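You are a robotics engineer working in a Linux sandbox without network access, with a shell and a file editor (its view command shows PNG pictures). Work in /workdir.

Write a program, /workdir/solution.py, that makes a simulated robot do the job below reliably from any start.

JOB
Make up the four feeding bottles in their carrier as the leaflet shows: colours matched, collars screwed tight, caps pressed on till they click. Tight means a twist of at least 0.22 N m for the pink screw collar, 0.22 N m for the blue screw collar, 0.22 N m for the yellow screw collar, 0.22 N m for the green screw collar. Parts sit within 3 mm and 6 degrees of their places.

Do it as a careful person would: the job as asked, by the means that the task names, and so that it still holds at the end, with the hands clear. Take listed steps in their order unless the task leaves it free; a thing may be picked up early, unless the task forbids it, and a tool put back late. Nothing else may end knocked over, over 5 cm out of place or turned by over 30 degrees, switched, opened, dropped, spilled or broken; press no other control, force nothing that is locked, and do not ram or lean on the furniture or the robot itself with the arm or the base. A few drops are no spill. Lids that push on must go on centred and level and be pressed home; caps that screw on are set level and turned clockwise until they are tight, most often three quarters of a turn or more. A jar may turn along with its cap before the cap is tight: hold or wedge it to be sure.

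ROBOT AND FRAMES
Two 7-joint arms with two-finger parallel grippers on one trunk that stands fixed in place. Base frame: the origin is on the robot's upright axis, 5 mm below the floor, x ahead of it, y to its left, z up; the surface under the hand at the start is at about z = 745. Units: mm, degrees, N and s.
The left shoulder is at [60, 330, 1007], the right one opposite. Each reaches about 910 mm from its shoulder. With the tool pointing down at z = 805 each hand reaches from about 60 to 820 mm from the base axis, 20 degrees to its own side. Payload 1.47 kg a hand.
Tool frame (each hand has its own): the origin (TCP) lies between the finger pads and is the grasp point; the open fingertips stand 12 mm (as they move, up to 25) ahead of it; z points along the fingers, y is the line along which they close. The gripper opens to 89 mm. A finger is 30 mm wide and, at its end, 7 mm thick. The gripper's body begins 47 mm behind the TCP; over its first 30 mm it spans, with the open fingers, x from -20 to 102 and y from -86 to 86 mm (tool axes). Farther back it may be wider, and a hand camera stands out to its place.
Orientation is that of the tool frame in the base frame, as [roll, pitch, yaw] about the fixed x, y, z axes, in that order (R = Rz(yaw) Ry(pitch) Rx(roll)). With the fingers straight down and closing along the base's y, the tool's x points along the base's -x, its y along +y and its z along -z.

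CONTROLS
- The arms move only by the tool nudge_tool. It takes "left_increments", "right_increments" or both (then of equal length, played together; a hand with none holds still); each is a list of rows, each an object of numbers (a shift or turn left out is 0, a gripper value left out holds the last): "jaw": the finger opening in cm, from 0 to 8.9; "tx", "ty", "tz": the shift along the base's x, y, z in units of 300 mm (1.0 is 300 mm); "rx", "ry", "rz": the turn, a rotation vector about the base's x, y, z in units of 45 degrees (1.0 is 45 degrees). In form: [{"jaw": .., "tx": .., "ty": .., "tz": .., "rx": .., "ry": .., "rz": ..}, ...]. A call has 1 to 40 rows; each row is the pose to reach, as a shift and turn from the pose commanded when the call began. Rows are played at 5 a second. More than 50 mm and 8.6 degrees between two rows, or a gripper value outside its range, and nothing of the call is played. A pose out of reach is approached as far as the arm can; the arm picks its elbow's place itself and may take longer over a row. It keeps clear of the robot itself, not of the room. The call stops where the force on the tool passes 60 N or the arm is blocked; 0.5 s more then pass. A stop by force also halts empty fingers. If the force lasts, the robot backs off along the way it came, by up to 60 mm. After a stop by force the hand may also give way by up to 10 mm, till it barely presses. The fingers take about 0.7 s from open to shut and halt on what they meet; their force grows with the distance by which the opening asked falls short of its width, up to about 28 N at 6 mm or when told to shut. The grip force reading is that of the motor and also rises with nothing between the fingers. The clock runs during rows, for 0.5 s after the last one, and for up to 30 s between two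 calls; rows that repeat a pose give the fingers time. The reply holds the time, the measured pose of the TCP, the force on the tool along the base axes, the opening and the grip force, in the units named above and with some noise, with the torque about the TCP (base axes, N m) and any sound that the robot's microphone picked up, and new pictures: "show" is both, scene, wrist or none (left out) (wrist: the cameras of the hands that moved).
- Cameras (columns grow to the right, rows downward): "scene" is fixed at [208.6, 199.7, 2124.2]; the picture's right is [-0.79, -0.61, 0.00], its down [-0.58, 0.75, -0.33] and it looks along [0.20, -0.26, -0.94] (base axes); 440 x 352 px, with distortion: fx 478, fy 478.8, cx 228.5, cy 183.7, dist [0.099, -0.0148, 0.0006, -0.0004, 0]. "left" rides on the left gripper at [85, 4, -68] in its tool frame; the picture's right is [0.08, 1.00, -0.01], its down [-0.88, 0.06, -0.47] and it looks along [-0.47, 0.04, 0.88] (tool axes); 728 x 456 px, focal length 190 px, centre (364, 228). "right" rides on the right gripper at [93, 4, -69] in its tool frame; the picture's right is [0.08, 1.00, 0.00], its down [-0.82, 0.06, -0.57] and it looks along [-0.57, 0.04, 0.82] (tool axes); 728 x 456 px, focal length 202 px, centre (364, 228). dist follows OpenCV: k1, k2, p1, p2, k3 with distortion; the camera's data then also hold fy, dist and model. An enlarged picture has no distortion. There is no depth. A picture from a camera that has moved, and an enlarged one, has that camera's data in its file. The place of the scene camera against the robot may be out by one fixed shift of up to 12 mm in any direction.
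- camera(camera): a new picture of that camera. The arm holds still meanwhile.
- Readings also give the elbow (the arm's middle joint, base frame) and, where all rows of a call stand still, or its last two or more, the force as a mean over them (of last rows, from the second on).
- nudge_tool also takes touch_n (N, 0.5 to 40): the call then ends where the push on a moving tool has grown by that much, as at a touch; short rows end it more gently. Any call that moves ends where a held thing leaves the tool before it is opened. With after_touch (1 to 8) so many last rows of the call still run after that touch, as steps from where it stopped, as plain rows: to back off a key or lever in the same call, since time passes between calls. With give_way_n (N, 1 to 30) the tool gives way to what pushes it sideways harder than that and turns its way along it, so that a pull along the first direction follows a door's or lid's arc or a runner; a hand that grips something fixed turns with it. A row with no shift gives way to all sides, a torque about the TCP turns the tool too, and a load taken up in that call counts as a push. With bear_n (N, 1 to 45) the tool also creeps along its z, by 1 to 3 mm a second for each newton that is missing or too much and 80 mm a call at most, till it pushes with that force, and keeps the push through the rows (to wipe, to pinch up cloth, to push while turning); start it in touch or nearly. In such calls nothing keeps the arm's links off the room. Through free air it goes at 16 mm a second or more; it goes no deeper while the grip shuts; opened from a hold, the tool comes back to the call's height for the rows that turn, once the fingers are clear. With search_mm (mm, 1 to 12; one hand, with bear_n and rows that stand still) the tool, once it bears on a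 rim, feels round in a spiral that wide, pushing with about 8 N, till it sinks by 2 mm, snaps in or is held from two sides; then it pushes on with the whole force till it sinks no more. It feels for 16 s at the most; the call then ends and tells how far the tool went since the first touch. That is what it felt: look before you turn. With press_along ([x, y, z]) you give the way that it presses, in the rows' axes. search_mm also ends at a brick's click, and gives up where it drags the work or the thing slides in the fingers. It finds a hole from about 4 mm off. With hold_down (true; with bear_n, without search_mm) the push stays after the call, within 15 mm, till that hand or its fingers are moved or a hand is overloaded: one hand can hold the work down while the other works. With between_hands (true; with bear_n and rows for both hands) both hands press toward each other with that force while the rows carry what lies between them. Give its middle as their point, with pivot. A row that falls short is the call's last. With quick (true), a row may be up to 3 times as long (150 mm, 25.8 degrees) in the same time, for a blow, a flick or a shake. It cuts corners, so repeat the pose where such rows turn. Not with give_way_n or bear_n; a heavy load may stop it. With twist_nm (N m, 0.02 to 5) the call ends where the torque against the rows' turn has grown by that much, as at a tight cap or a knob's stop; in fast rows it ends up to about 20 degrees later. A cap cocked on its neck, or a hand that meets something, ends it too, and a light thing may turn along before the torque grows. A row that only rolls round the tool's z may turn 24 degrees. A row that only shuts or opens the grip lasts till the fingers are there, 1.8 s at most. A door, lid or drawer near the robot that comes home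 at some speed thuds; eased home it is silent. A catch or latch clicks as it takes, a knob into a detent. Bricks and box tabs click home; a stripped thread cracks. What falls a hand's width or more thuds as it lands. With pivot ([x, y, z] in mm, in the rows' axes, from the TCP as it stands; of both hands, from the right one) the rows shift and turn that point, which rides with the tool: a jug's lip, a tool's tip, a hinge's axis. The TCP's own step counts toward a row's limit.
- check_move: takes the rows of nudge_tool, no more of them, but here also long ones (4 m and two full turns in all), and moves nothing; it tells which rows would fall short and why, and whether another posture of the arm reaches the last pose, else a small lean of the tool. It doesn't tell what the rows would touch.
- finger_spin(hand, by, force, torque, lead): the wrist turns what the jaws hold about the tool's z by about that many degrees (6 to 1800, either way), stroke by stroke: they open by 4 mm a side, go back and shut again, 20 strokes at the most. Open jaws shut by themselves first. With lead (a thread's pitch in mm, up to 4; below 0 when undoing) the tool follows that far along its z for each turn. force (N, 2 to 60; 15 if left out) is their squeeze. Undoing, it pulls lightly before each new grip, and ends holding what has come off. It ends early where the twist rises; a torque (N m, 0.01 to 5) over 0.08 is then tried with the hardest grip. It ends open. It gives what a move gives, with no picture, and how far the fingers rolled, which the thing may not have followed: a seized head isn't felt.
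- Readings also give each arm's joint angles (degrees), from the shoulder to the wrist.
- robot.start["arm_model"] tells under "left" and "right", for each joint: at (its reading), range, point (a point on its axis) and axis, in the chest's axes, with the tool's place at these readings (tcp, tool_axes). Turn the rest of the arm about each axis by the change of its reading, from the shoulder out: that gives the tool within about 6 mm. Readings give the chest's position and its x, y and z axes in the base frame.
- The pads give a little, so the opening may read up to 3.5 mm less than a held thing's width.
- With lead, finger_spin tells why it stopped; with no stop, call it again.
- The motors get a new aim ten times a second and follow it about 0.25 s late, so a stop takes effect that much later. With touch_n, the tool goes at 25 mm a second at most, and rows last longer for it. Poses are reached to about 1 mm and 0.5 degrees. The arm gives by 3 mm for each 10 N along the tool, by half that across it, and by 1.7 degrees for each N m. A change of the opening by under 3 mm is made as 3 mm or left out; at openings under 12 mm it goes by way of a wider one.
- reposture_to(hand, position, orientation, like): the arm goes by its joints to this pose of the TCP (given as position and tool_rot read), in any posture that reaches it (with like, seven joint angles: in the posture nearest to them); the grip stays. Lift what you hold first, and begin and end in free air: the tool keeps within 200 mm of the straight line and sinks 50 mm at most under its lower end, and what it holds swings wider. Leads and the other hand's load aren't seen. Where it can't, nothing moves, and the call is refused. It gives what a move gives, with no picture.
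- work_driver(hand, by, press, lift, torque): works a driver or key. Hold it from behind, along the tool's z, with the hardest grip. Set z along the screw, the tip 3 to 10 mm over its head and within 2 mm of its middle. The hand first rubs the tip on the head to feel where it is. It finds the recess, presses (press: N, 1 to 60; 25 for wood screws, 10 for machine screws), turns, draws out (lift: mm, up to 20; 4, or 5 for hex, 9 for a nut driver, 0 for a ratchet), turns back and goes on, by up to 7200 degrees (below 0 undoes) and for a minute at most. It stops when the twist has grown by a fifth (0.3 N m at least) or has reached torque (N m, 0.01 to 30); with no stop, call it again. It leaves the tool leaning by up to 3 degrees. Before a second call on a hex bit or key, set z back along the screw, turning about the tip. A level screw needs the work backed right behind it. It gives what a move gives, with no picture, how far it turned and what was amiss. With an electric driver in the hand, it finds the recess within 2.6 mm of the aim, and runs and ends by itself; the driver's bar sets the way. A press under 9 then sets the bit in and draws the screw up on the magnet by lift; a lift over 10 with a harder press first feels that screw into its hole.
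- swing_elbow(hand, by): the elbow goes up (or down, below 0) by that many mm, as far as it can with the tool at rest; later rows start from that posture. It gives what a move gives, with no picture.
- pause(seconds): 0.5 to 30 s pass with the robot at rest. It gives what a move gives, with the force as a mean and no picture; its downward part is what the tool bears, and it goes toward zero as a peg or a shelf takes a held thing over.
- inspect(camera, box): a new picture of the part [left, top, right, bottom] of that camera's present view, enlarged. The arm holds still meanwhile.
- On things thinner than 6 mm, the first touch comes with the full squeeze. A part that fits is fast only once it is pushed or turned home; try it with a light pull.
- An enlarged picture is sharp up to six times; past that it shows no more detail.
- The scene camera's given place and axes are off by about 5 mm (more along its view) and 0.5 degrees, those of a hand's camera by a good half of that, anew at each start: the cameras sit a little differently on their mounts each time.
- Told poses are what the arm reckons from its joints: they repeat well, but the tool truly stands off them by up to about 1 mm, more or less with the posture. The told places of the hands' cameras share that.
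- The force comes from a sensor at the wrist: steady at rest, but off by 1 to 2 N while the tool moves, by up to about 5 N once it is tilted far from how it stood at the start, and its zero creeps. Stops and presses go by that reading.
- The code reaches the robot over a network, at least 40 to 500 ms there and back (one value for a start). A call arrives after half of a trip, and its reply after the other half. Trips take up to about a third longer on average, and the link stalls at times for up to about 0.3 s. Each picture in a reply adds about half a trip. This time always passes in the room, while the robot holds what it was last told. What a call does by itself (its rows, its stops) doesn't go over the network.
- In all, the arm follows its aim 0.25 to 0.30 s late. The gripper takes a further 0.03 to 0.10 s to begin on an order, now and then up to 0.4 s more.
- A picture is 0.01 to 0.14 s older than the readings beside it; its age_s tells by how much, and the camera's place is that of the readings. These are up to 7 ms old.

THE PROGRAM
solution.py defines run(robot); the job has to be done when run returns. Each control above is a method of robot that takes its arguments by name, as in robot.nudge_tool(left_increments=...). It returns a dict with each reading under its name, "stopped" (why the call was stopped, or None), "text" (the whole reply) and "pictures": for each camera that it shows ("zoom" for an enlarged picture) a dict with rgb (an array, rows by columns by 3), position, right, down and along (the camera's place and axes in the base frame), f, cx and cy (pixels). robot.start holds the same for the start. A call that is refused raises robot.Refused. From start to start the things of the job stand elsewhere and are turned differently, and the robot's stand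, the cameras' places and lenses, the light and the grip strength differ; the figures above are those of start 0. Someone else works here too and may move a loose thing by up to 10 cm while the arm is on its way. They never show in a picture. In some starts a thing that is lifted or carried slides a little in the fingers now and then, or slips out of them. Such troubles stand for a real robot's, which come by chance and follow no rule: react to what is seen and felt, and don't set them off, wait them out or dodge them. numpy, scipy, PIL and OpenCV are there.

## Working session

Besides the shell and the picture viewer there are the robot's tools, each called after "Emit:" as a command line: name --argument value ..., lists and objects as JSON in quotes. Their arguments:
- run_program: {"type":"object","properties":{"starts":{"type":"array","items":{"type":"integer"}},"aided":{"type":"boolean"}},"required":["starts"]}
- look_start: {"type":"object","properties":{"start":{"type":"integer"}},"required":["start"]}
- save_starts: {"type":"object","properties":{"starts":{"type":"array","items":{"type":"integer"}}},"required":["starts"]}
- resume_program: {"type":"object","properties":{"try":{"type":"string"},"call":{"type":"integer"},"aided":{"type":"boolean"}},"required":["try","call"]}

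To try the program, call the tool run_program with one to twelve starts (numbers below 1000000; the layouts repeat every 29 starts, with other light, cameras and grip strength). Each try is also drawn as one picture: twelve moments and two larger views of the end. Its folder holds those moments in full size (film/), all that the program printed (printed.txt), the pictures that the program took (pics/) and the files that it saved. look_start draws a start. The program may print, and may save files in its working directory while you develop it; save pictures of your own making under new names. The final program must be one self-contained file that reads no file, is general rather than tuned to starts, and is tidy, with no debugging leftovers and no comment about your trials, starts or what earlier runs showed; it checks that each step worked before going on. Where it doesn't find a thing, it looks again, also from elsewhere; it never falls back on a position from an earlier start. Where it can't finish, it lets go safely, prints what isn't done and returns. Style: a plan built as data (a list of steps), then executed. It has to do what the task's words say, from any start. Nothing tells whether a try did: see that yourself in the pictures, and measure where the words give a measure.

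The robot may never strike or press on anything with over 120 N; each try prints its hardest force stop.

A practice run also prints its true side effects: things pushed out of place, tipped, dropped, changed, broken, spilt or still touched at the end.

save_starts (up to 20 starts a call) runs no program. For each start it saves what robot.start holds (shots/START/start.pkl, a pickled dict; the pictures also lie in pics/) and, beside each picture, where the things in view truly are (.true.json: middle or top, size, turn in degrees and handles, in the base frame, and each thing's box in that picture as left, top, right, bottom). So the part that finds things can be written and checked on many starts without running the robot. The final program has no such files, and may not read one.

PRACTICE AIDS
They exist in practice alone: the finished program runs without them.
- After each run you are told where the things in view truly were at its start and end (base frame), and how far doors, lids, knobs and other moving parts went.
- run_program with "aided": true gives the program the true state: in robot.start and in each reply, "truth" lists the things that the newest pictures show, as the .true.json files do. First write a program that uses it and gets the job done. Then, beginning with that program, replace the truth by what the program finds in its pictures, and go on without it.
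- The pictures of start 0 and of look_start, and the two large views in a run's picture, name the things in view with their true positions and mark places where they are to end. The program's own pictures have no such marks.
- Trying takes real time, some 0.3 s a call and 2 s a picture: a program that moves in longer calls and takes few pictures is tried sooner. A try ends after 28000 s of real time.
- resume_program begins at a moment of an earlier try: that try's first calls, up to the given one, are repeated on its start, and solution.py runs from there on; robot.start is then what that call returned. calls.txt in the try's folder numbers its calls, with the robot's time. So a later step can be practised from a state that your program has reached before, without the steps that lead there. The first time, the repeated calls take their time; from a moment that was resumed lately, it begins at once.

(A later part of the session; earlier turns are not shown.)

```bash
cd /workdir && wc -l dev/src/*.py && cat dev/src/f_hand.py
```

```text
    71 dev/src/a_head.py
   150 dev/src/b_parts.py
   345 dev/src/c_vision.py
   111 dev/src/d_kin.py
   179 dev/src/e_scene.py
   444 dev/src/f_hand.py
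   770 dev/src/g_job.py
  2070 total

# ---------------------------------------------------------------- gripping and moving

# Bands that the fingers may take: (z that the fingertips reach, z of the band's other end, radius, cost).
BANDS = {BOTTLE: ((64, 85, 26.4, 0), (26, 4, 27.35, 1)),
         TUBE: ((64.8, 73.5, 10.9, 0), (57, 70, 21.1, 0.3), (48, 72, 21.1, 1.2), (68, 56, 21.1, 1.5),
                (22, 52, 3.9, 0.8), (9, 39, 3.9, 0.8), (-4, 28, 3.9, 1), (44, 20, 3.9, 0.5), (24, 4, 3.9, 0.8)),
         TEAT: ((5, 16, 15.8, 0), (8, -3, 21, 1)),
         COLLAR: ((3.5, 16, 27.3, 0), (13, 0, 27.3, 1)),
         CAP: ((4.5, 17, 26.75, 0), (14, 0, 26.75, 1)),
         RING: ((8, 25, 32.4, 0),)}
ENDS = {TUBE: (56, 75.8, 4.3), COLLAR: (0, 23.1, 5), CAP: (0, 41, 0)}    # faces to pinch, and the radius reached
SUNK = {BOTTLE: 26, TUBE: 62}       # how much of a seated part is inside the one below it
HOLDING_BANDS = ((56, 85, 26.4, 0), (44, 85, 26.4, 0))
DROP = 16                           # the most that a part may be left to sink onto its seat
SQUEEZE = {TEAT: 4.5, CAP: 3.5}     # how far the jaws may close on parts that a hard grip would put out of round
TILTS = (0, 12, -12, 22, -22, 32, -32, 45, -45, 58, -58, 70, -70, 82, -82)
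SPINS = np.arange(0, 360, 10)
RUN_UP = 45                         # from how far a hand goes along its fingers to a part that has fallen over
SPARE = 11                          # how much wider than a part the jaws open
LEAST_ROOM = 3                      # the least clearance with which a hand travels


@dataclass(eq=False)
class Grip:
    part: Part              # in the tool frame
    width: float
    cost: float = 0.0
    proud: float = 0.0      # how far above its seat the part has to be let go

    def pose(self, part, y):
        """The tool pose that has this grip on a part, with the tool axis that crosses the part nearest to y."""
        across = X if abs(self.part.axis[1]) > 0.7 else Y
        R = frame(np.broadcast_to(part.axis, np.shape(y)), y) @ frame(self.part.axis, across).T
        return part.foot - R @ self.part.foot, R


def grips(part, bands=None, tilts=TILTS):
    """Grips on a part; a tilted finger reaches just as deep with its corner as a straight one."""
    found = []
    for (tip, end, radius, cost), tilt in product(bands or BANDS[part.kind], tilts):
        side, slope, width = np.copysign(1, tilt), np.tan(np.radians(abs(tilt))) + 1e-9, 2 * radius * part.size
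        axis = np.sign(end - tip) * leaning(180 - tilt, 0)
        proud = max(SUNK.get(part.kind, 0) - tip, 0) * part.size if end > tip else np.inf
        deep = np.clip(0.17 * abs(end - tip) * (1 / slope - slope), -11, 15)
        shallow = [abs(end - tip) / 2 / slope - depth for depth in (8, 4.5) if not bands and abs(tilt) > 50]
        for inset in [deep] + [inset for inset in shallow if inset > deep + 2.5]:
            reached = [-15 * side, 0, fingertip(width)] + inset * side * leaning(90 - tilt, 0)
            found.append(Grip(replace(part, foot=reached - axis * tip * part.size, axis=axis), width,
                              cost + abs(tilt) / 60 + (inset - deep) / 12, proud))
    return found


def end_grips(part):
    """Grips that close along a part's axis; they only serve to get it out of an awkward place."""
    if part.kind not in ENDS:
        return []
    low, high, radius = np.multiply(ENDS[part.kind], part.size)
    width, middle = high - low, (low + high) / 2
    return [Grip(replace(part, foot=np.array([x, -side * middle, fingertip(width) + radius]), axis=side * Y),
                 width, 3 + abs(x) / 16, np.inf) for side, x in product((1, -1), (0, 8, -8))]


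def pokes(part, z):
    """Grips that set the nearly shut fingertips on a part's axis at the height z."""
    return grips(part, ((z, z + 0.01, 7, 0),), TILTS[:7])


@dataclass(eq=False)
class Stance:
    """A hand's pose and posture for one grip."""
    hand: "Hand"
    grip: Grip
    p: np.ndarray
    R: np.ndarray
    q: np.ndarray
    spin: int
    cost: float

    @cached_property
    def body(self):
        return self.hand.balls(self.p[None], self.R[None], self.q[None], self.grip.width + SPARE)[0]

    def balls(self, back=0, margin=0):
        """The hand and arm as balls, drawn back along the fingers, with a margin round all but the fingers."""
        return self.body - [*self.R[:, 2] * back, 0] + (self.body[:, 3:] > 8) * [0, 0, 0, margin]


class Hand:
    """One arm with its gripper and camera."""

    def __init__(self, robot, side):
        self.robot, self.side, self.sign = robot, side, 1 if side == "left" else -1
        self.chain, self.lens, self.held, self.clicks = Chain(robot.start, side), Lens(), None, 0
        self.note(robot.start)
        self.aim = self.p, self.R
        self.picture = robot.start["pictures"][side]
        self.camera = (self.picture["position"] - self.p) @ self.R
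        self.camera_axes = self.R.T @ np.array([self.picture[k] for k in ("right", "down", "along")]).T

    def note(self, reply):
        self.p, rpy, q, self.force, self.torque, self.opening, self.squeeze = (
            np.array(reply[f"{self.side}_{name}"], float)
            for name in ("position", "tool_rot", "joint angles", "force", "torque", "opening", "grip_force"))
        self.R, self.q = Rot.from_euler("xyz", rpy, degrees=True).as_matrix(), np.radians(q)
        self.reply = reply
        sounds = [line for line in reply["text"].splitlines() if line.startswith("heard")]
        self.clicks += any("snap" in sound or "click" in sound for sound in sounds)
        told(self, reply)  #dev

    def was_told(self, *phrases):
        return any(phrase in self.reply["text"] for phrase in phrases)

    @property
    def load(self):
        return self.held.part.carried(self.p, self.R)

    def balls(self, p, R, q=None, opening=None):
        """The gripper as balls at rows of poses, and the arm too where its posture is given."""
        opening = self.opening if opening is None else opening
        balls = carried(np.vstack([finger_balls(opening), palm_balls(opening, self.camera)]), p, R)
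        return balls if q is None else np.concatenate([balls, arm_balls(self.chain, q)], 1)

    def load_balls(self, p, R):
        """What the hand holds, if anything, as balls at rows of poses."""
        points = self.held.part.cloud()[::23] if self.held else np.empty((0, 3))
        return carried(np.c_[points, np.full(len(points), 6.0)], p, R)

    def hang(self, R):
        """How far the fingertips, or what they hold, reach below the TCP."""
        return max(25, -self.held.part.carried(0, R).cloud()[:, 2].min() if self.held else 0)

    def body(self):
        return self.balls(self.p[None], self.R[None], self.q[None])[0]

    def play(self, poses, jaw=None, loaded=False, **stops):
        """Run through poses, one a row; tells whether the last was reached without a stop."""
        while poses:
            p, R = self.aim
            turns = Rot.from_matrix([pose[1] @ R.T for pose in poses[:40]]).as_rotvec(degrees=True)
            count = max(1, np.append(length(turns) > 110, True).argmax())
            rows = [dict(zip(("tx", "ty", "tz", "rx", "ry", "rz"), map(float, [*(pose[0] - p) / 300, *spin / 45])))
                    for pose, spin in zip(poses[:count], turns)]
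            if jaw is not None:
                rows[0]["jaw"] = float(np.clip(jaw / 10, 0, 8.9))
            reply = self.robot.nudge_tool(**{f"{self.side}_increments": rows}, **stops)
            self.note(reply)
            (p, R), poses, jaw = poses[count - 1], poses[count:], None
            slip = Rot.from_matrix(self.R @ R.T).as_rotvec()
            astray = not loaded and (length(self.p - p) > 4 or length(slip) > 0.04)
            if reply["stopped"] or self.fell_short() or astray:
                log("   short", self.side, p, self.p, np.degrees(length(slip)))  #dev
                self.aim = self.p, self.R
                return False
            trust = 0 if loaded else 0.25
            self.aim = p + trust * (self.p - p), Rot.from_rotvec(trust * slip).as_matrix() @ R
        return True

    def go(self, p, R=None, pace=35, **options):
        return self.play(paced([self.aim, (p, self.aim[1] if R is None else R)], pace), **options)

    def feel(self, p, R, way=Z, gently=10, touch=4.0):
        """Go to a pose against the given way, slowly at the last, until a touch; returns what is left to go."""
        slow = (p + way * np.clip((self.aim[0] - p) @ way, 0, gently), R)
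        self.play(paced([self.aim, slow], 15) + paced([slow, (p, R)], 2.5), touch_n=touch)
        return (self.p - p) @ way

    def set_jaw(self, opening, **options):
        self.play([self.aim], jaw=opening, **options)

    def shut_on(self, grip, **options):
        """Shut the fingers, giving a soft part time to settle; open them again if what they feel is not the part."""
        squeeze = SQUEEZE.get(grip.part.kind)
        self.set_jaw(grip.width - squeeze if squeeze else 0, **options)
        if squeeze:
            self.note(self.robot.pause(seconds=3.5))
        log("grasp", grip.part.kind.name, "width %.1f opening %.1f force %.1f" % (grip.width, self.opening, self.squeeze)) if not options else 0  #dev
        wider = self.opening - grip.width
        if not (wider < 2 and self.squeeze > 0.5 if squeeze else abs(wider) < 4.5 and self.squeeze > 8):
            self.set_jaw(max(grip.width, self.opening) + SPARE)
            raise Trouble(f"the fingers missed the {grip.part.kind.name}")

    def let_go(self):
        self.set_jaw(self.held.width + SPARE + 1)
        self.held = None

    def back_off(self):
        """Let go of something that stands, and draw back a little so that it cannot cling to a finger."""
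        self.set_jaw(self.opening + SPARE + 2)
        self.go(self.aim[0] - self.R[:, 2] * 12, pace=4)

    def check_load(self, doubt=False):
        """At any sign that a held part is gone, shut the fingers right up to learn whether it is."""
        if self.held and (doubt or self.opening < 3.5 or self.was_told("left the tool", "thud")):
            self.set_jaw(0)
            if self.opening < 3.5:
                name, self.held = self.held.part.kind.name, None
                raise Trouble(f"the {name} slipped out of the {self.side} hand")

    def come_to_rest(self):
        for _ in range(6):
            before = self.p
            self.note(self.robot.pause(seconds=0.5))
            if length(self.p - before) < 0.35:
                return
            log("   unsteady", self.side, self.p - before)  #dev

    def obstructed(self):
        """Whether the last move ended against something."""
        return length(self.force) > 9 or self.was_told("something outside", "passed its limit")

    def fell_short(self):
        return self.was_told("out of reach")

    def raise_elbow(self):
        """The arm picks its elbow's place itself and may let it sag on the way; swing it up again."""
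        upright, strain = self.chain.solve(self.p[None], self.R[None])
        sag = np.subtract(*self.chain.forward(np.vstack([upright, self.q]))[2][:, 3, 2])
        if sag > 20 and strain[0] < np.inf:
            log("   sag", self.side, sag, np.degrees(self.q), np.degrees(upright[0]))  #dev
            self.note(self.robot.swing_elbow(hand=self.side, by=float(sag)))
            log("   swung", np.degrees(self.q), self.p - self.aim[0])  #dev

    def reposture(self, p, R, q):
        log("   reposture", self.side, p, np.degrees(self.q), np.degrees(q))  #dev
        self.note(self.robot.reposture_to(hand=self.side, position=p.tolist(), like=np.degrees(q).tolist(),
                                          orientation=Rot.from_matrix(R).as_euler("xyz", degrees=True).tolist()))
        self.aim = self.p, self.R

    def look(self, points, margin, blinds):
        """An enlarged picture that takes in the points with a margin round them; blinds are balls in the way."""
        local = ((np.atleast_2d(points) - self.p) @ self.R - self.camera) @ self.camera_axes
        eye = self.p + self.R @ self.camera
        blinds = blinds[length(blinds[:, :3] - eye) - blinds[:, 3] < length(local).mean() + 10]
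        scale = self.picture["f"] / np.maximum(local[:, 2:], 30)
        pixels = local[:, :2] * scale + (self.picture["cx"], self.picture["cy"])
        size = np.array(self.picture["rgb"].shape[1::-1])
        low = np.clip((pixels - margin * scale).min(0), 0, size - 40)
        return self.zoom([*low, *np.clip((pixels + margin * scale).max(0), low + 40, size)], blinds)

    def load_view(self, view):
        """A view of the held part that allows for its being squeezed oval."""
        ratio = np.clip((self.opening + 0.3) / self.held.width, 0.75, 1) if self.held.part.kind in SQUEEZE else 1
        return view.unsqueezed(self.load.middle, self.R, ratio)

    def zoom(self, box, blinds):
        reply = self.robot.inspect(camera=self.side, box=[int(edge) for edge in box])
        return View(reply["pictures"]["zoom"], self.lens, blinds)


def paced(poses, pace, degrees=7.0):
    """Rows along a path of poses, no more than pace mm and so many degrees apart."""
    points, turns = np.array([pose[0] for pose in poses]), Rot.from_matrix([pose[1] for pose in poses])
    swings = np.degrees((turns[1:] * turns[:-1].inv()).magnitude())
    rows = np.maximum(length(np.diff(points, axis=0)) / pace, swings / degrees)
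    clock = np.r_[0, np.cumsum(rows + 1e-6)]
    ticks = np.linspace(0, clock[-1], int(np.ceil(clock[-1])) + 1)[1:]
    return list(zip(np.array([np.interp(ticks, clock, c) for c in points.T]).T, Slerp(clock, turns)(ticks).as_matrix()))


def outward(hand, point, tilt):
    """Tool axes that point down, tilted away from the hand's shoulder, with the camera on the far side."""
    away = point - hand.chain.points[0]
    return turn(Z, np.degrees(np.arctan2(away[1], away[0]))) @ turn(Y, -tilt) @ np.diag([1.0, -1, -1])


def gaps(tree, balls):
    """Least gap between each row of balls and a cloud of points."""
    nearest = tree.query(balls[..., :3], distance_upper_bound=balls[..., 3].max() + 25)[0]
    return (np.minimum(nearest, 99) - balls[..., 3]).min(1)


class Arms:
    """Both hands, moved clear of the scene and of each other."""

    def __init__(self, robot):
        self.hands = [Hand(robot, side) for side in ("left", "right")]
        self.scene = None

    def other(self, hand):
        return self.hands[hand is self.hands[0]]

    @staticmethod
    def home(hand):
        p = hand.chain.points[0] + [300, 210 * hand.sign, 20]
        R = outward(hand, p, 10)
        return p, R, hand.chain.solve(p[None], R[None])[0][0]

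    def is_parked(self, hand):
        return length(hand.p - self.home(hand)[0]) < 20

    def can_park(self, hand):
        return self.route(hand, *self.home(hand))[0] > LEAST_ROOM

    def park(self, hand):
        """Take a hand out of the way. Where the other hand bars it, both draw back, or that one goes first."""
        other = self.other(hand)
        if self.is_parked(hand):
            return
        for tried in range(4):
            if self.can_park(hand) or self.is_parked(other):
                break
            if tried and (other.held or other.squeeze < 4) and self.can_park(other):
                self.travel(other, *self.home(other))
                break
            for aloft in (h for h in self.hands if h.p[2] > self.scene.table + 170):
                aloft.go(aloft.aim[0] - aloft.R[:, 2] * 50, pace=20)
        self.travel(hand, *self.home(hand))

    def look(self, hand, points, margin):
        hand.come_to_rest()
        return hand.look(points, margin, np.vstack([h.body() for h in self.hands]))

    def stances(self, hand, part, choices, own=(), aloft=False):
        """Every clear and reachable way for a hand to have one of the grips on a part, best first."""
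        level = unit(np.cross(Z, part.axis)) if 5 < part.tilt < 175 else Y
        surface = np.empty((0, 3)) if hand.held in choices else part.cloud()
        itself, stack = cKDTree(surface), cKDTree(np.vstack([surface, *(p.cloud() for p in own)]))
        around, found = self.scene.obstacles([part, *own]), []
        for grip in choices:
            p, R = grip.pose(part, turn(part.axis, SPINS) @ level)
            wide = grip.width + SPARE
            fingers = carried(np.vstack([finger_balls(grip.width), finger_balls(wide)]), p, R)
            palm = palm_balls(wide, hand.camera)
            palm = carried(np.vstack([palm, palm - [0, 0, RUN_UP, 0]]) if part.fallen and not aloft else palm, p, R)
            above = np.minimum(*((b[..., 2] - b[..., 3] - self.scene.floor(b)).min(1) - spare
                                 for b, spare in ((fingers, 1.5), (palm, 4))))
            fits = np.flatnonzero((above > 0) & (R[:, 2, 2] < 0.05))
            if len(fits) and gaps(itself, fingers[:1])[0] > -1.5:
                room = np.minimum(gaps(around, fingers[fits]), gaps(around, palm[fits]) - 2)
                room = np.minimum(room, 4 * gaps(stack, palm[fits]) - 4)
                fits, room = fits[room > 1], room[room > 1]
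                costs = 3 * np.exp(-room / 3) + R[fits, 2, 1] ** 2 * (not aloft)
                found += [Stance(hand, grip, p[i], R[i], None, SPINS[i], cost) for i, cost in zip(fits, costs)]
        if not found:
            return []
        p, R = np.array([s.p for s in found]), np.array([s.R for s in found])
        q, strain = hand.chain.solve(p, R)
        if not aloft:
            lifted, high = (hand.chain.solve(np.c_[p[:, :2], z], R, q, 20)[1]
                            for z in (p[:, 2] + 90, np.maximum(p[:, 2], self.scene.table + 235)))
            strain = np.maximum(strain, lifted) + 2 * np.isinf(high)
            idle = self.other(hand)
            parked = idle.balls(*(a[None] for a in self.home(idle)))[0]
            strain[gap_between(bulky(hand.balls(p, R, q)), bulky(parked)) < 50] = np.inf
        arm = arm_balls(hand.chain, q)
        strain[np.minimum(gaps(around, arm), (arm[..., 2] - arm[..., 3]).min(1) - self.scene.table) < 20] = np.inf
        found = [replace(s, q=q[i], cost=s.cost + 0.6 * strain[i]) for i, s in enumerate(found) if strain[i] < np.inf]
        return sorted(found, key=lambda s: s.cost + s.grip.cost)

    def room(self, hand, p, R, around=None):
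        """Clearance of a hand and its load at rows of poses, from the other arm and its load and from obstacles."""
        other = self.other(hand)
        balls = np.concatenate([hand.balls(p, R, opening=hand.opening if hand.held else 70), hand.load_balls(p, R)], 1)
        room = gap_between(balls, np.vstack([other.body(), *other.load_balls(other.p[None], other.R[None])]))
        return np.minimum(gaps(around, balls), room) if around else room

    def route(self, hand, p, R, q):
        """The clearance, points and turns of the lowest clear crossing between the spots over a hand and a goal."""
        around, routes = self.scene and self.scene.obstacles(), []
        ends, attitudes = np.array([hand.aim[0], p]), np.array([hand.aim[1], R])
        lowest = ends[:, 2].max()
        if around:
            far = length((p - hand.p)[:2]) > 130
            lowest = self.scene.table + 135 * self.scene.size + hand.hang(hand.R) if far else ends[:, 2].min()
        for level in lowest + np.arange(0, 220, 15):
            line, turns = hand.chain.swing(np.c_[ends[:, :2], np.maximum(ends[:, 2], level)], attitudes, [hand.q, q])
            line[:, 2] = np.maximum(line[:, 2], np.linspace(*line[[0, -1], 2], len(line)))
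            if not around:
                return np.inf, line, turns
            shafts = np.linspace(ends, line[[0, -1]], 6)[1:].reshape(-1, 3), np.tile(attitudes, (5, 1, 1))
            routes.append((min(*self.room(hand, line, turns, around), *self.room(hand, *shafts)), line, turns))
            if routes[-1][0] > 12:
                break
        return max(routes, key=lambda route: route[0])

    def travel(self, hand, p, R, q=None, jaw=None, near_enough=0):
        """Go straight up, across at a clear height with the wrist turning as its joints allow, and down."""
        q = hand.chain.solve(p[None], R[None])[0][0] if q is None else q
        room, line, turns = self.route(hand, p, R, q)
        if room < LEAST_ROOM:
            raise Trouble(f"the {hand.side} hand has no clear way")
        rise, cross = paced([hand.aim, (line[0], turns[0])], 35), paced(list(zip(line, turns)), 42)
        sink = paced([cross[-1], (p, R)], 35)
        arrived = hand.play(rise + cross + sink + sink[-1:], jaw=jaw)
        hand.check_load()
        if not arrived and hand.obstructed():
            raise Trouble(f"the {hand.side} hand was held up on its way")
        hand.raise_elbow()
        if not arrived and (length(hand.p - p) > near_enough or angle(hand.R.T, R.T).max() > 3):
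            if hand.p[2] > line[0, 2] - 15:
                hand.reposture(line[-1] + Z * 30, R, q)
            if length((hand.p - p)[:2]) > 25 or not hand.go(p, R):
                raise Trouble(f"the {hand.side} hand did not reach its goal")
            hand.check_load()

    def hover(self, stance, target, jaw=None, slant=0, elsewhere=False):
        """Travel to a clear spot near a stance from which the camera sees a target past the fingers.

        Where there is a choice, it also sees what the target stands on, at some slant from the vertical.
        """
        hand, R = stance.hand, stance.R
        back = -unit((R[:, 0] + R[:, 2] * (R[2, 0] > 0)) * [1, 1, 0])
        offsets = grid(np.arange(30, 260, 10), np.arange(-60, 181, 15), np.arange(-90, 91, 30))
        spots = stance.p + offsets @ [Z, back, np.cross(Z, back)]
        eyes, base = spots + R @ hand.camera, np.minimum(target, [np.inf, np.inf, self.scene.table + 45])
        flaws = [angle(base - eyes, R @ hand.camera_axes[:, 2]) - 42, slant - angle(eyes - target, Z),
                 (60 - length(spots - hand.p)) * elsewhere]
        spots = spots[np.argsort(np.abs(offsets) @ [1, 1, 2.5] + 8 * np.maximum(flaws, 0).sum(0))]
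        sight = (target - spots) @ R - hand.camera
        blinds = np.vstack([finger_balls(jaw or hand.opening), palm_balls(jaw or hand.opening, hand.camera)[:-2]])
        rays = blinds[:, :3] - hand.camera
        beside = angle(sight[:, None], rays) - np.degrees(blinds[:, 3] / length(rays))
        unhidden = (beside.min(1) > 7) & (angle(sight, Z * 22 - hand.camera) > 19)
        good = unhidden & (angle(sight, hand.camera_axes[:, 2]) < 40)
        near = [part for part in self.scene.loose + self.scene.stacked() if length((part.foot - target)[:2]) < 170]
        top = max([target[2]] + [part.cloud()[:, 2].max() for part in near])
        spots, around = spots[good & (spots[:, 2] > top + 14 + hand.hang(R))], self.scene.obstacles()
        for some in (spots[first:first + 200] for first in range(0, len(spots), 200)):
            turns = np.broadcast_to(R, (len(some), 3, 3))
            strain = hand.chain.solve(some, turns, [stance.q] * len(some), 20)[1]
            for spot in some[(self.room(hand, some, turns, around) > 12) & (strain < np.inf)][:1]:
                return self.travel(hand, spot, R, stance.q, jaw, near_enough=25)
        raise Trouble("there is no clear spot to look from")

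    @staticmethod
    def lower(hand, p, R, way=Z, **options):
        """From a hover, go over a pose and feel down to it, lastly against a way; returns what is left to go."""
        entry = p + way * RUN_UP
        path = [hand.aim, (np.r_[entry[:2], hand.aim[0][2]], R)] + [(entry, R)] * bool(way[2] < 0.999)
        if not hand.play(paced(path, 20)):
            hand.check_load()
            raise Trouble(f"the {hand.side} hand did not get over its goal")
        left = hand.feel(p, R, way, **options)
        hand.check_load()
        return left

    @staticmethod
    def lift(hand, rise):
        start = hand.aim[0], hand.aim[1]
        clear, top = (start[0] + Z * min(rise, 36), start[1]), (start[0] + Z * rise, start[1])
        hand.play(paced([start, clear], 12) + paced([clear, top], 30))
        hand.check_load()
```

```bash
cd /workdir && cat dev/dry.py dev/dry.sh dev/load.py dev/build.py dev/ed.py dev/sum.sh
```

```text
# kinematic dry run: no vision, no contact
exec(open('/workdir/dev/load.py').read())
import traceback
class Dry(FakeRobot):
    def __init__(s,k):
        super().__init__(k); s.t=0; s.calls=0; s.pics=0; s.st={}
    def setup(s,job):
        s.job=job
        for h in job.hands:
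            p,R,q=job.home(h); s.st[h.side]=dict(p=p,R=R,q=q,jaw=89.,f=0.,h=h); 
        for h in job.hands: h.note(s.reply()); h.aim=h.p,h.R
    def reply(s,stopped=None,text=''):
        r=dict(stopped=stopped,text=text,time_s=s.t)
        for k,v in s.st.items():
            r.update({k+'_position':v['p'],k+'_tool_rot':Rot.from_matrix(v['R']).as_euler('xyz',degrees=True),k+'_joint angles':np.degrees(v['q']),k+'_force':[0,0,0],k+'_torque':[0,0,0],k+'_opening':v['jaw'],k+'_grip_force':v['f']})
        return r
    def track(s,v,p,R):
        c=v['h'].chain; q=v['q'][None].copy(); m=s.start['arm_model'][v['h'].side]; lo,hi=np.radians(m['range']).T
        for i in range(12):
            at,tool,pts,axes=c.forward(q)
            e=np.r_[(p-at[0])/300,Rot.from_matrix(R@tool[0].T).as_rotvec()]
            if length(e)<1e-3: break
            J=np.concatenate([np.cross(axes,at[:,None]-pts)/300,axes],2)[0]
            ea=(Chain.EASY-q[0])*np.array([0,0,.3,0,.03,.03,.02])*(i<2); q[0]=np.clip(q[0]+ea+J@np.linalg.solve(J.T@J+1e-3*np.eye(6),e-J.T@ea),lo,hi)
        v['q']=q[0]; return length(e)<0.01
    def nudge_tool(s,left_increments=None,right_increments=None,**kw):
        side='left' if left_increments else 'right'; rows=left_increments or right_increments; v=s.st[side]; p0,R0=v['p'],v['R']; s.calls+=1
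        assert len(rows)<=40
        for r in rows:
            p=p0+300*np.array([r['tx'],r['ty'],r['tz']]); R=Rot.from_rotvec(45*np.array([r['rx'],r['ry'],r['rz']]),degrees=True).as_matrix()@R0
            d=length(p-v['p']); a=np.degrees(Rot.from_matrix(R@v['R'].T).magnitude()); assert d<50 and a<8.6,(d,a)
            s.t+=max(0.2,d/25 if 'touch_n' in kw else 0)
            if not s.track(v,p,R):
                log('!!! unreachable',side,p,R[:,2],np.degrees(v['q'])); at,tool,_,_=v['h'].chain.forward(v['q'][None]); v['p'],v['R']=at[0],tool[0]; break
            v['p'],v['R']=p,R
            if 'jaw' in r: v['jaw']=r['jaw']*10; v['f']=0
        s.t+=0.8
        return s.reply(text='heard: snap'*any(f.name=='press' for f in traceback.extract_stack()))
    def pause(s,seconds): s.t+=1; return s.reply()
    def swing_elbow(s,hand,by):
        v=s.st[hand]; v['q']=v['h'].chain.solve(v['p'][None],v['R'][None])[0][0]; s.t+=2; return s.reply()
    def reposture_to(s,hand,position,orientation,like):
        v=s.st[hand]; v['p']=np.array(position); v['R']=Rot.from_euler('xyz',orientation,degrees=True).as_matrix(); v['q']=np.radians(like); s.track(v,v['p'],v['R']); s.t+=4
        return s.reply()
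def told(h,r): _S['t']=r['time_s']
def mark(job,step,tries): log('STEP',step.title,tries,'cpu %.0f'%time.process_time())
def fit(views,posed,spread,cover=()): return [replace(p,match=0.7) for p in posed(np.zeros(len(spread)))]
def shows(v,p,l=0): return True
Hand.load_view=lambda s,v:v
def _zoom(self,box,blinds): self.robot.pics+=1; self.robot.t+=0.5; return None
Hand.zoom=_zoom
def _has(self,grip,**k):
    v=self.robot.st[self.side]; v['jaw']=grip.width; v['f']=20; self.note(self.robot.reply()); return True
Hand.shut_on=_has
Job.look_again=lambda s:None
Job.bear_down=lambda *a:None
Hand.feel=(lambda f:lambda s,p,R,way=Z,gently=10,touch=4:f(s,p,R,way,gently,touch)+(5 if sys._getframe(1).f_code.co_name=='press' else 0))(Hand.feel)
Job.wind=lambda s,*a:0.6
_log=log
def log(*a):
    if a[0] in ('choice','STEP','TROUBLE','twist','slide','handover','press from') or str(a[0]).startswith(('!!!','   reposture','   short')): 
        if a[0]!='STEP' or a[2] or V: _log(*a)
FakeRobot=Dry
V='-v' in sys.argv
if sys.argv[0].endswith('dry.py'):
  for k in [int(a) for a in sys.argv[1:] if a.isdigit()]:
    print('=====',k); t0=time.process_time()
    j=job_from(f'dev/scenes/{k}.pkl',k); r=j.hands[0].robot; r.setup(j)
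    for h in j.hands: j.touch_plate(h)
    while (st:=next((s for s in PLAN if s.open(j)),None)) and len(j.troubles)<2: j.attempt(st)
    print('left',len(j.left_to_do()),'sim %.0f calls %d pics %d cpu %.0f'%(r.t,r.calls,r.pics,time.process_time()-t0))
export OMP_NUM_THREADS=1
timeout 560 python3 dev/dry.py $1 > /tmp/d1.txt 2>&1 & timeout 560 python3 dev/dry.py $2 > /tmp/d2.txt 2>&1; wait
cat /tmp/d1.txt /tmp/d2.txt | awk '!($2=="choice" && $3<2.5) && !($2=="twist" && $4<3.5) && $2!="press"' | cut -c1-170
import glob,pickle,json,time,sys
exec(''.join(open(f).read() for f in sorted(glob.glob('/workdir/dev/src/*.py'))))
exec(open('/workdir/dev/hooks.py').read())
np.set_printoptions(precision=2,suppress=True,linewidth=200)
KS=(0,1,5,7,8,14,16,17,18,19,23,28)
def truth(k):
    S={}
    for c in ('scene','left','right'):
        for t in json.load(open(f'/workdir/shots/{k}/pics/000_{c}.true.json'))['things']: S[tuple(t['centre'][:2])]=t
    return list(S.values())
def data(k):
    D=pickle.load(open(f'/workdir/runs/012_start{k}/data.pkl','rb')); L={h:Lens() for h in('left','right')}
    for d in D:
        if 'pic' in d:
            b=np.vstack([finger_balls(d['opening']),palm_balls(d['opening'],np.array([90,4,-68.]))])
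            d['view']=View(d['pic'],L[d['hand']],carried(b,d['p'][None],d['R'][None])[0])
    return D,L
def draw(v,parts,cover=(),k=1):
    im=np.uint8(v.rgb*(0.6+0.4*v.open[...,None]))[...,::-1].copy()
    if k>1: im=cv2.resize(im,None,fx=k,fy=k,interpolation=cv2.INTER_CUBIC)
    for p in parts:
        t=Trace(v,p,[*cover,*[q for q in parts if q is not p]],0.6)
        for u,w in zip((t.pixels+0.5+0.5j)*k,t.peaks.max(1)):
            cv2.circle(im,(int(u.real),int(u.imag)),0 if k==1 else 1,(0,0,255) if w>0.3 else (255,0,0),-1)
    return im
def mont(ims,n,name='a',w=1600):
    ims=list(ims)
    while len(ims)%n: ims.append(ims[0]*0)
    M=np.vstack([np.hstack(ims[i:i+n]) for i in range(0,len(ims),n)])
    if M.shape[1]>w: M=cv2.resize(M,None,fx=w/M.shape[1],fy=w/M.shape[1],interpolation=cv2.INTER_AREA)
    cv2.imwrite(f'/workdir/pics/{name}.png',M)
class Rims:
    def __init__(s): s.d={}
    def add(s,v,p,cover=(),win=1.3):
        t=Trace(v,p,cover,win); 
        if not len(t.peaks): return
        ac=(np.arange(t.peaks.shape[1])-t.peaks.shape[1]//2)*t.STEP
        d=ac[t.peaks.argmax(1)]/p.size; w=t.peaks.max(1); l=t.local.copy()
        t.local=l+0.1*unit(l*[1,1,0]); a=t.offsets(p)*10/p.size; t.local=l+0.1*Z; b=t.offsets(p)*10/p.size
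        V=np.array(p.kind.profile+p.kind.clear,float); rz=np.c_[length(l[:,:2]),l[:,2]]
        for i in range(len(l)):
            j=length(V-rz[i]).argmin()
            key=('rim',*V[j]) if length(V[j]-rz[i])<0.01 else ('flank',round(rz[i,0]/3)*3,round(rz[i,1]/6)*6)
            s.d.setdefault((p.kind.name,)+key,[]).append((a[i],b[i],d[i],w[i]))
    def show(s):
        for k in sorted(s.d,key=lambda k:(k[0],k[3],k[2])):
            A=np.array(s.d[k]); g=A[A[:,3]>0.6]
            if len(A)<25: continue
            if len(g)<5: print(k[0],k[1],float(k[2]),float(k[3]),len(A),'unseen'); continue
            x=np.zeros(2)
            for _ in range(10):
                w=1/(1+((g[:,2]-g[:,:2]@x)/0.3)**2); x=np.linalg.solve(g[:,:2].T*w@g[:,:2]+0.01*w.sum()*np.eye(2),g[:,:2].T*w@g[:,2])
            print(k[0],k[1],float(k[2]),float(k[3]),'n',len(A),'seen %.2f'%(len(g)/len(A)),'dr,dz',x,'mad %.2f'%np.median(abs(g[:,2]-g[:,:2]@x)))
def calibrated(k,touch=True):
    D,L=data(k); S=[d['view'] for d in D if d['kind']=='survey']; K=truth(k)[0]
    c0=Carrier(np.array([*K['centre'][:2],K['foot_top_z'][0]+3]),K['yaw']+1,K['size'][0]/180*0.99); C={}
    for h in L:
        z=[d['z'] for d in D if d['kind']=='touch' and d['hand']==h][0]+0.3
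        C[h]=calibrate(L[h],[d['view'] for d in D if d['kind']=='carrier' and d['hand']==h],c0,z if touch else None)
    return D,L,C,K
def scene_of(k):
    D,L,C,K=calibrated(k); c=C['left']; S=[d['view'] for d in D if d['kind']=='survey']
    for h in L:
        v=[d['view'] for d in D if d['kind']=='carrier' and d['hand']==h][1]
        w=np.median(v.read(v.rgb,v.pixels(c.centre+Z*10+circle(15,3)*15)),0); L[h].gain=w.mean()/w
    sc=Scene(c); sc.find_fixtures(S); sc.name_pockets(S)
    return D,S,sc
class FakeRobot:
    class Refused(Exception): pass
    def __init__(s,k): s.start=pickle.load(open(f'/workdir/shots/{k%29}/start.pkl','rb'))
KINDS={k.name:k for k in (BOTTLE,TUBE,TEAT,COLLAR,CAP,RING)}
def job_from(path,k):
    d=pickle.load(open(path,'rb')); j=Job(FakeRobot(k)); sc=j.scene=Scene(Carrier(*d['carrier'])); P=lambda t:Part(KINDS[t[0]],*t[1:])
    sc.trays,sc.leaflet,sc.pockets=d['trays'],d['leaflet'],d['pockets']; sc.loose=[P(t) for t in d['loose']]; sc.stacks={c:[P(t) for t in s] for c,s in d['stacks'].items()}
    for h,(e,g) in zip(j.hands,d['lens']): h.lens.error,h.lens.gain=e,g
    j.fast[COLLAR]=list(d['tight']); j.unfolded=j.oriented=True
    return j
def view_of(run,call,lens):
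    f=f'/workdir/runs/{run}/pics/{call:03d}_zoom'; d=json.load(open(f+'.json')); d['rgb']=cv2.imread(f+'.png')[...,::-1]
    return View(d,lens)
def call_at(run,t):
    T=[float(l.split()[1]) for l in open(f'/workdir/runs/{run}/calls.txt') if 'inspect' in l]
    N=sorted(int(f.split('/')[-1].split('_')[0]) for f in glob.glob(f'/workdir/runs/{run}/pics/*_zoom.png'))
    return N[np.abs(np.array(T)-t-0.1).argmin()]
import glob,sys
src=''.join(open(f).read() for f in sorted(glob.glob('/workdir/dev/src/*.py')))
if 'final' in sys.argv: src=''.join(l for l in src.splitlines(True) if not l.rstrip().endswith('#dev'))
else:
    src+=open('/workdir/dev/hooks.py').read()
    for f in sys.argv[1:]: src+=open(f).read()
compile(src,'solution.py','exec')
open('/workdir/solution.py','w').write(src); print(len(src.splitlines()),'lines')
def sub(f,a,b,n=1):
    f=f if '/' in f else [x for x in __import__('glob').glob('/workdir/dev/src/*.py') if x.split('/')[-1].startswith(f)][0]
    s=open(f).read(); assert s.count(a)>=1,('missing',f,a); assert n==0 or s.count(a)==n,('many',f,a); open(f,'w').write(s.replace(a,b))
def between(f,a,b,new):
    f=f if '/' in f else [x for x in __import__('glob').glob('/workdir/dev/src/*.py') if x.split('/')[-1].startswith(f)][0]
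    s=open(f).read(); assert s.count(a)==1,(f,a,s.count(a)); i=s.index(a); j=s.index(b,i) if b else len(s); open(f,'w').write(s[:i]+new+s[j:])
for d in runs/$1_*; do echo "== $d  sags $(grep -c ' sag ' $d/log.txt) handovers $(grep -c handover $d/log.txt) again $(grep -c 'again \[' $d/log.txt) snaps $(grep -c 'snap' $d/log.txt) twists $(grep screwed $d/log.txt | awk '{printf "%s ",$5}')"; grep "TROUBLE\|told\|slide" $d/log.txt | grep -v "\['heard: snap'\]" | grep -v "elbow\|changed its posture" | cut -c1-${2:-210}; done
```

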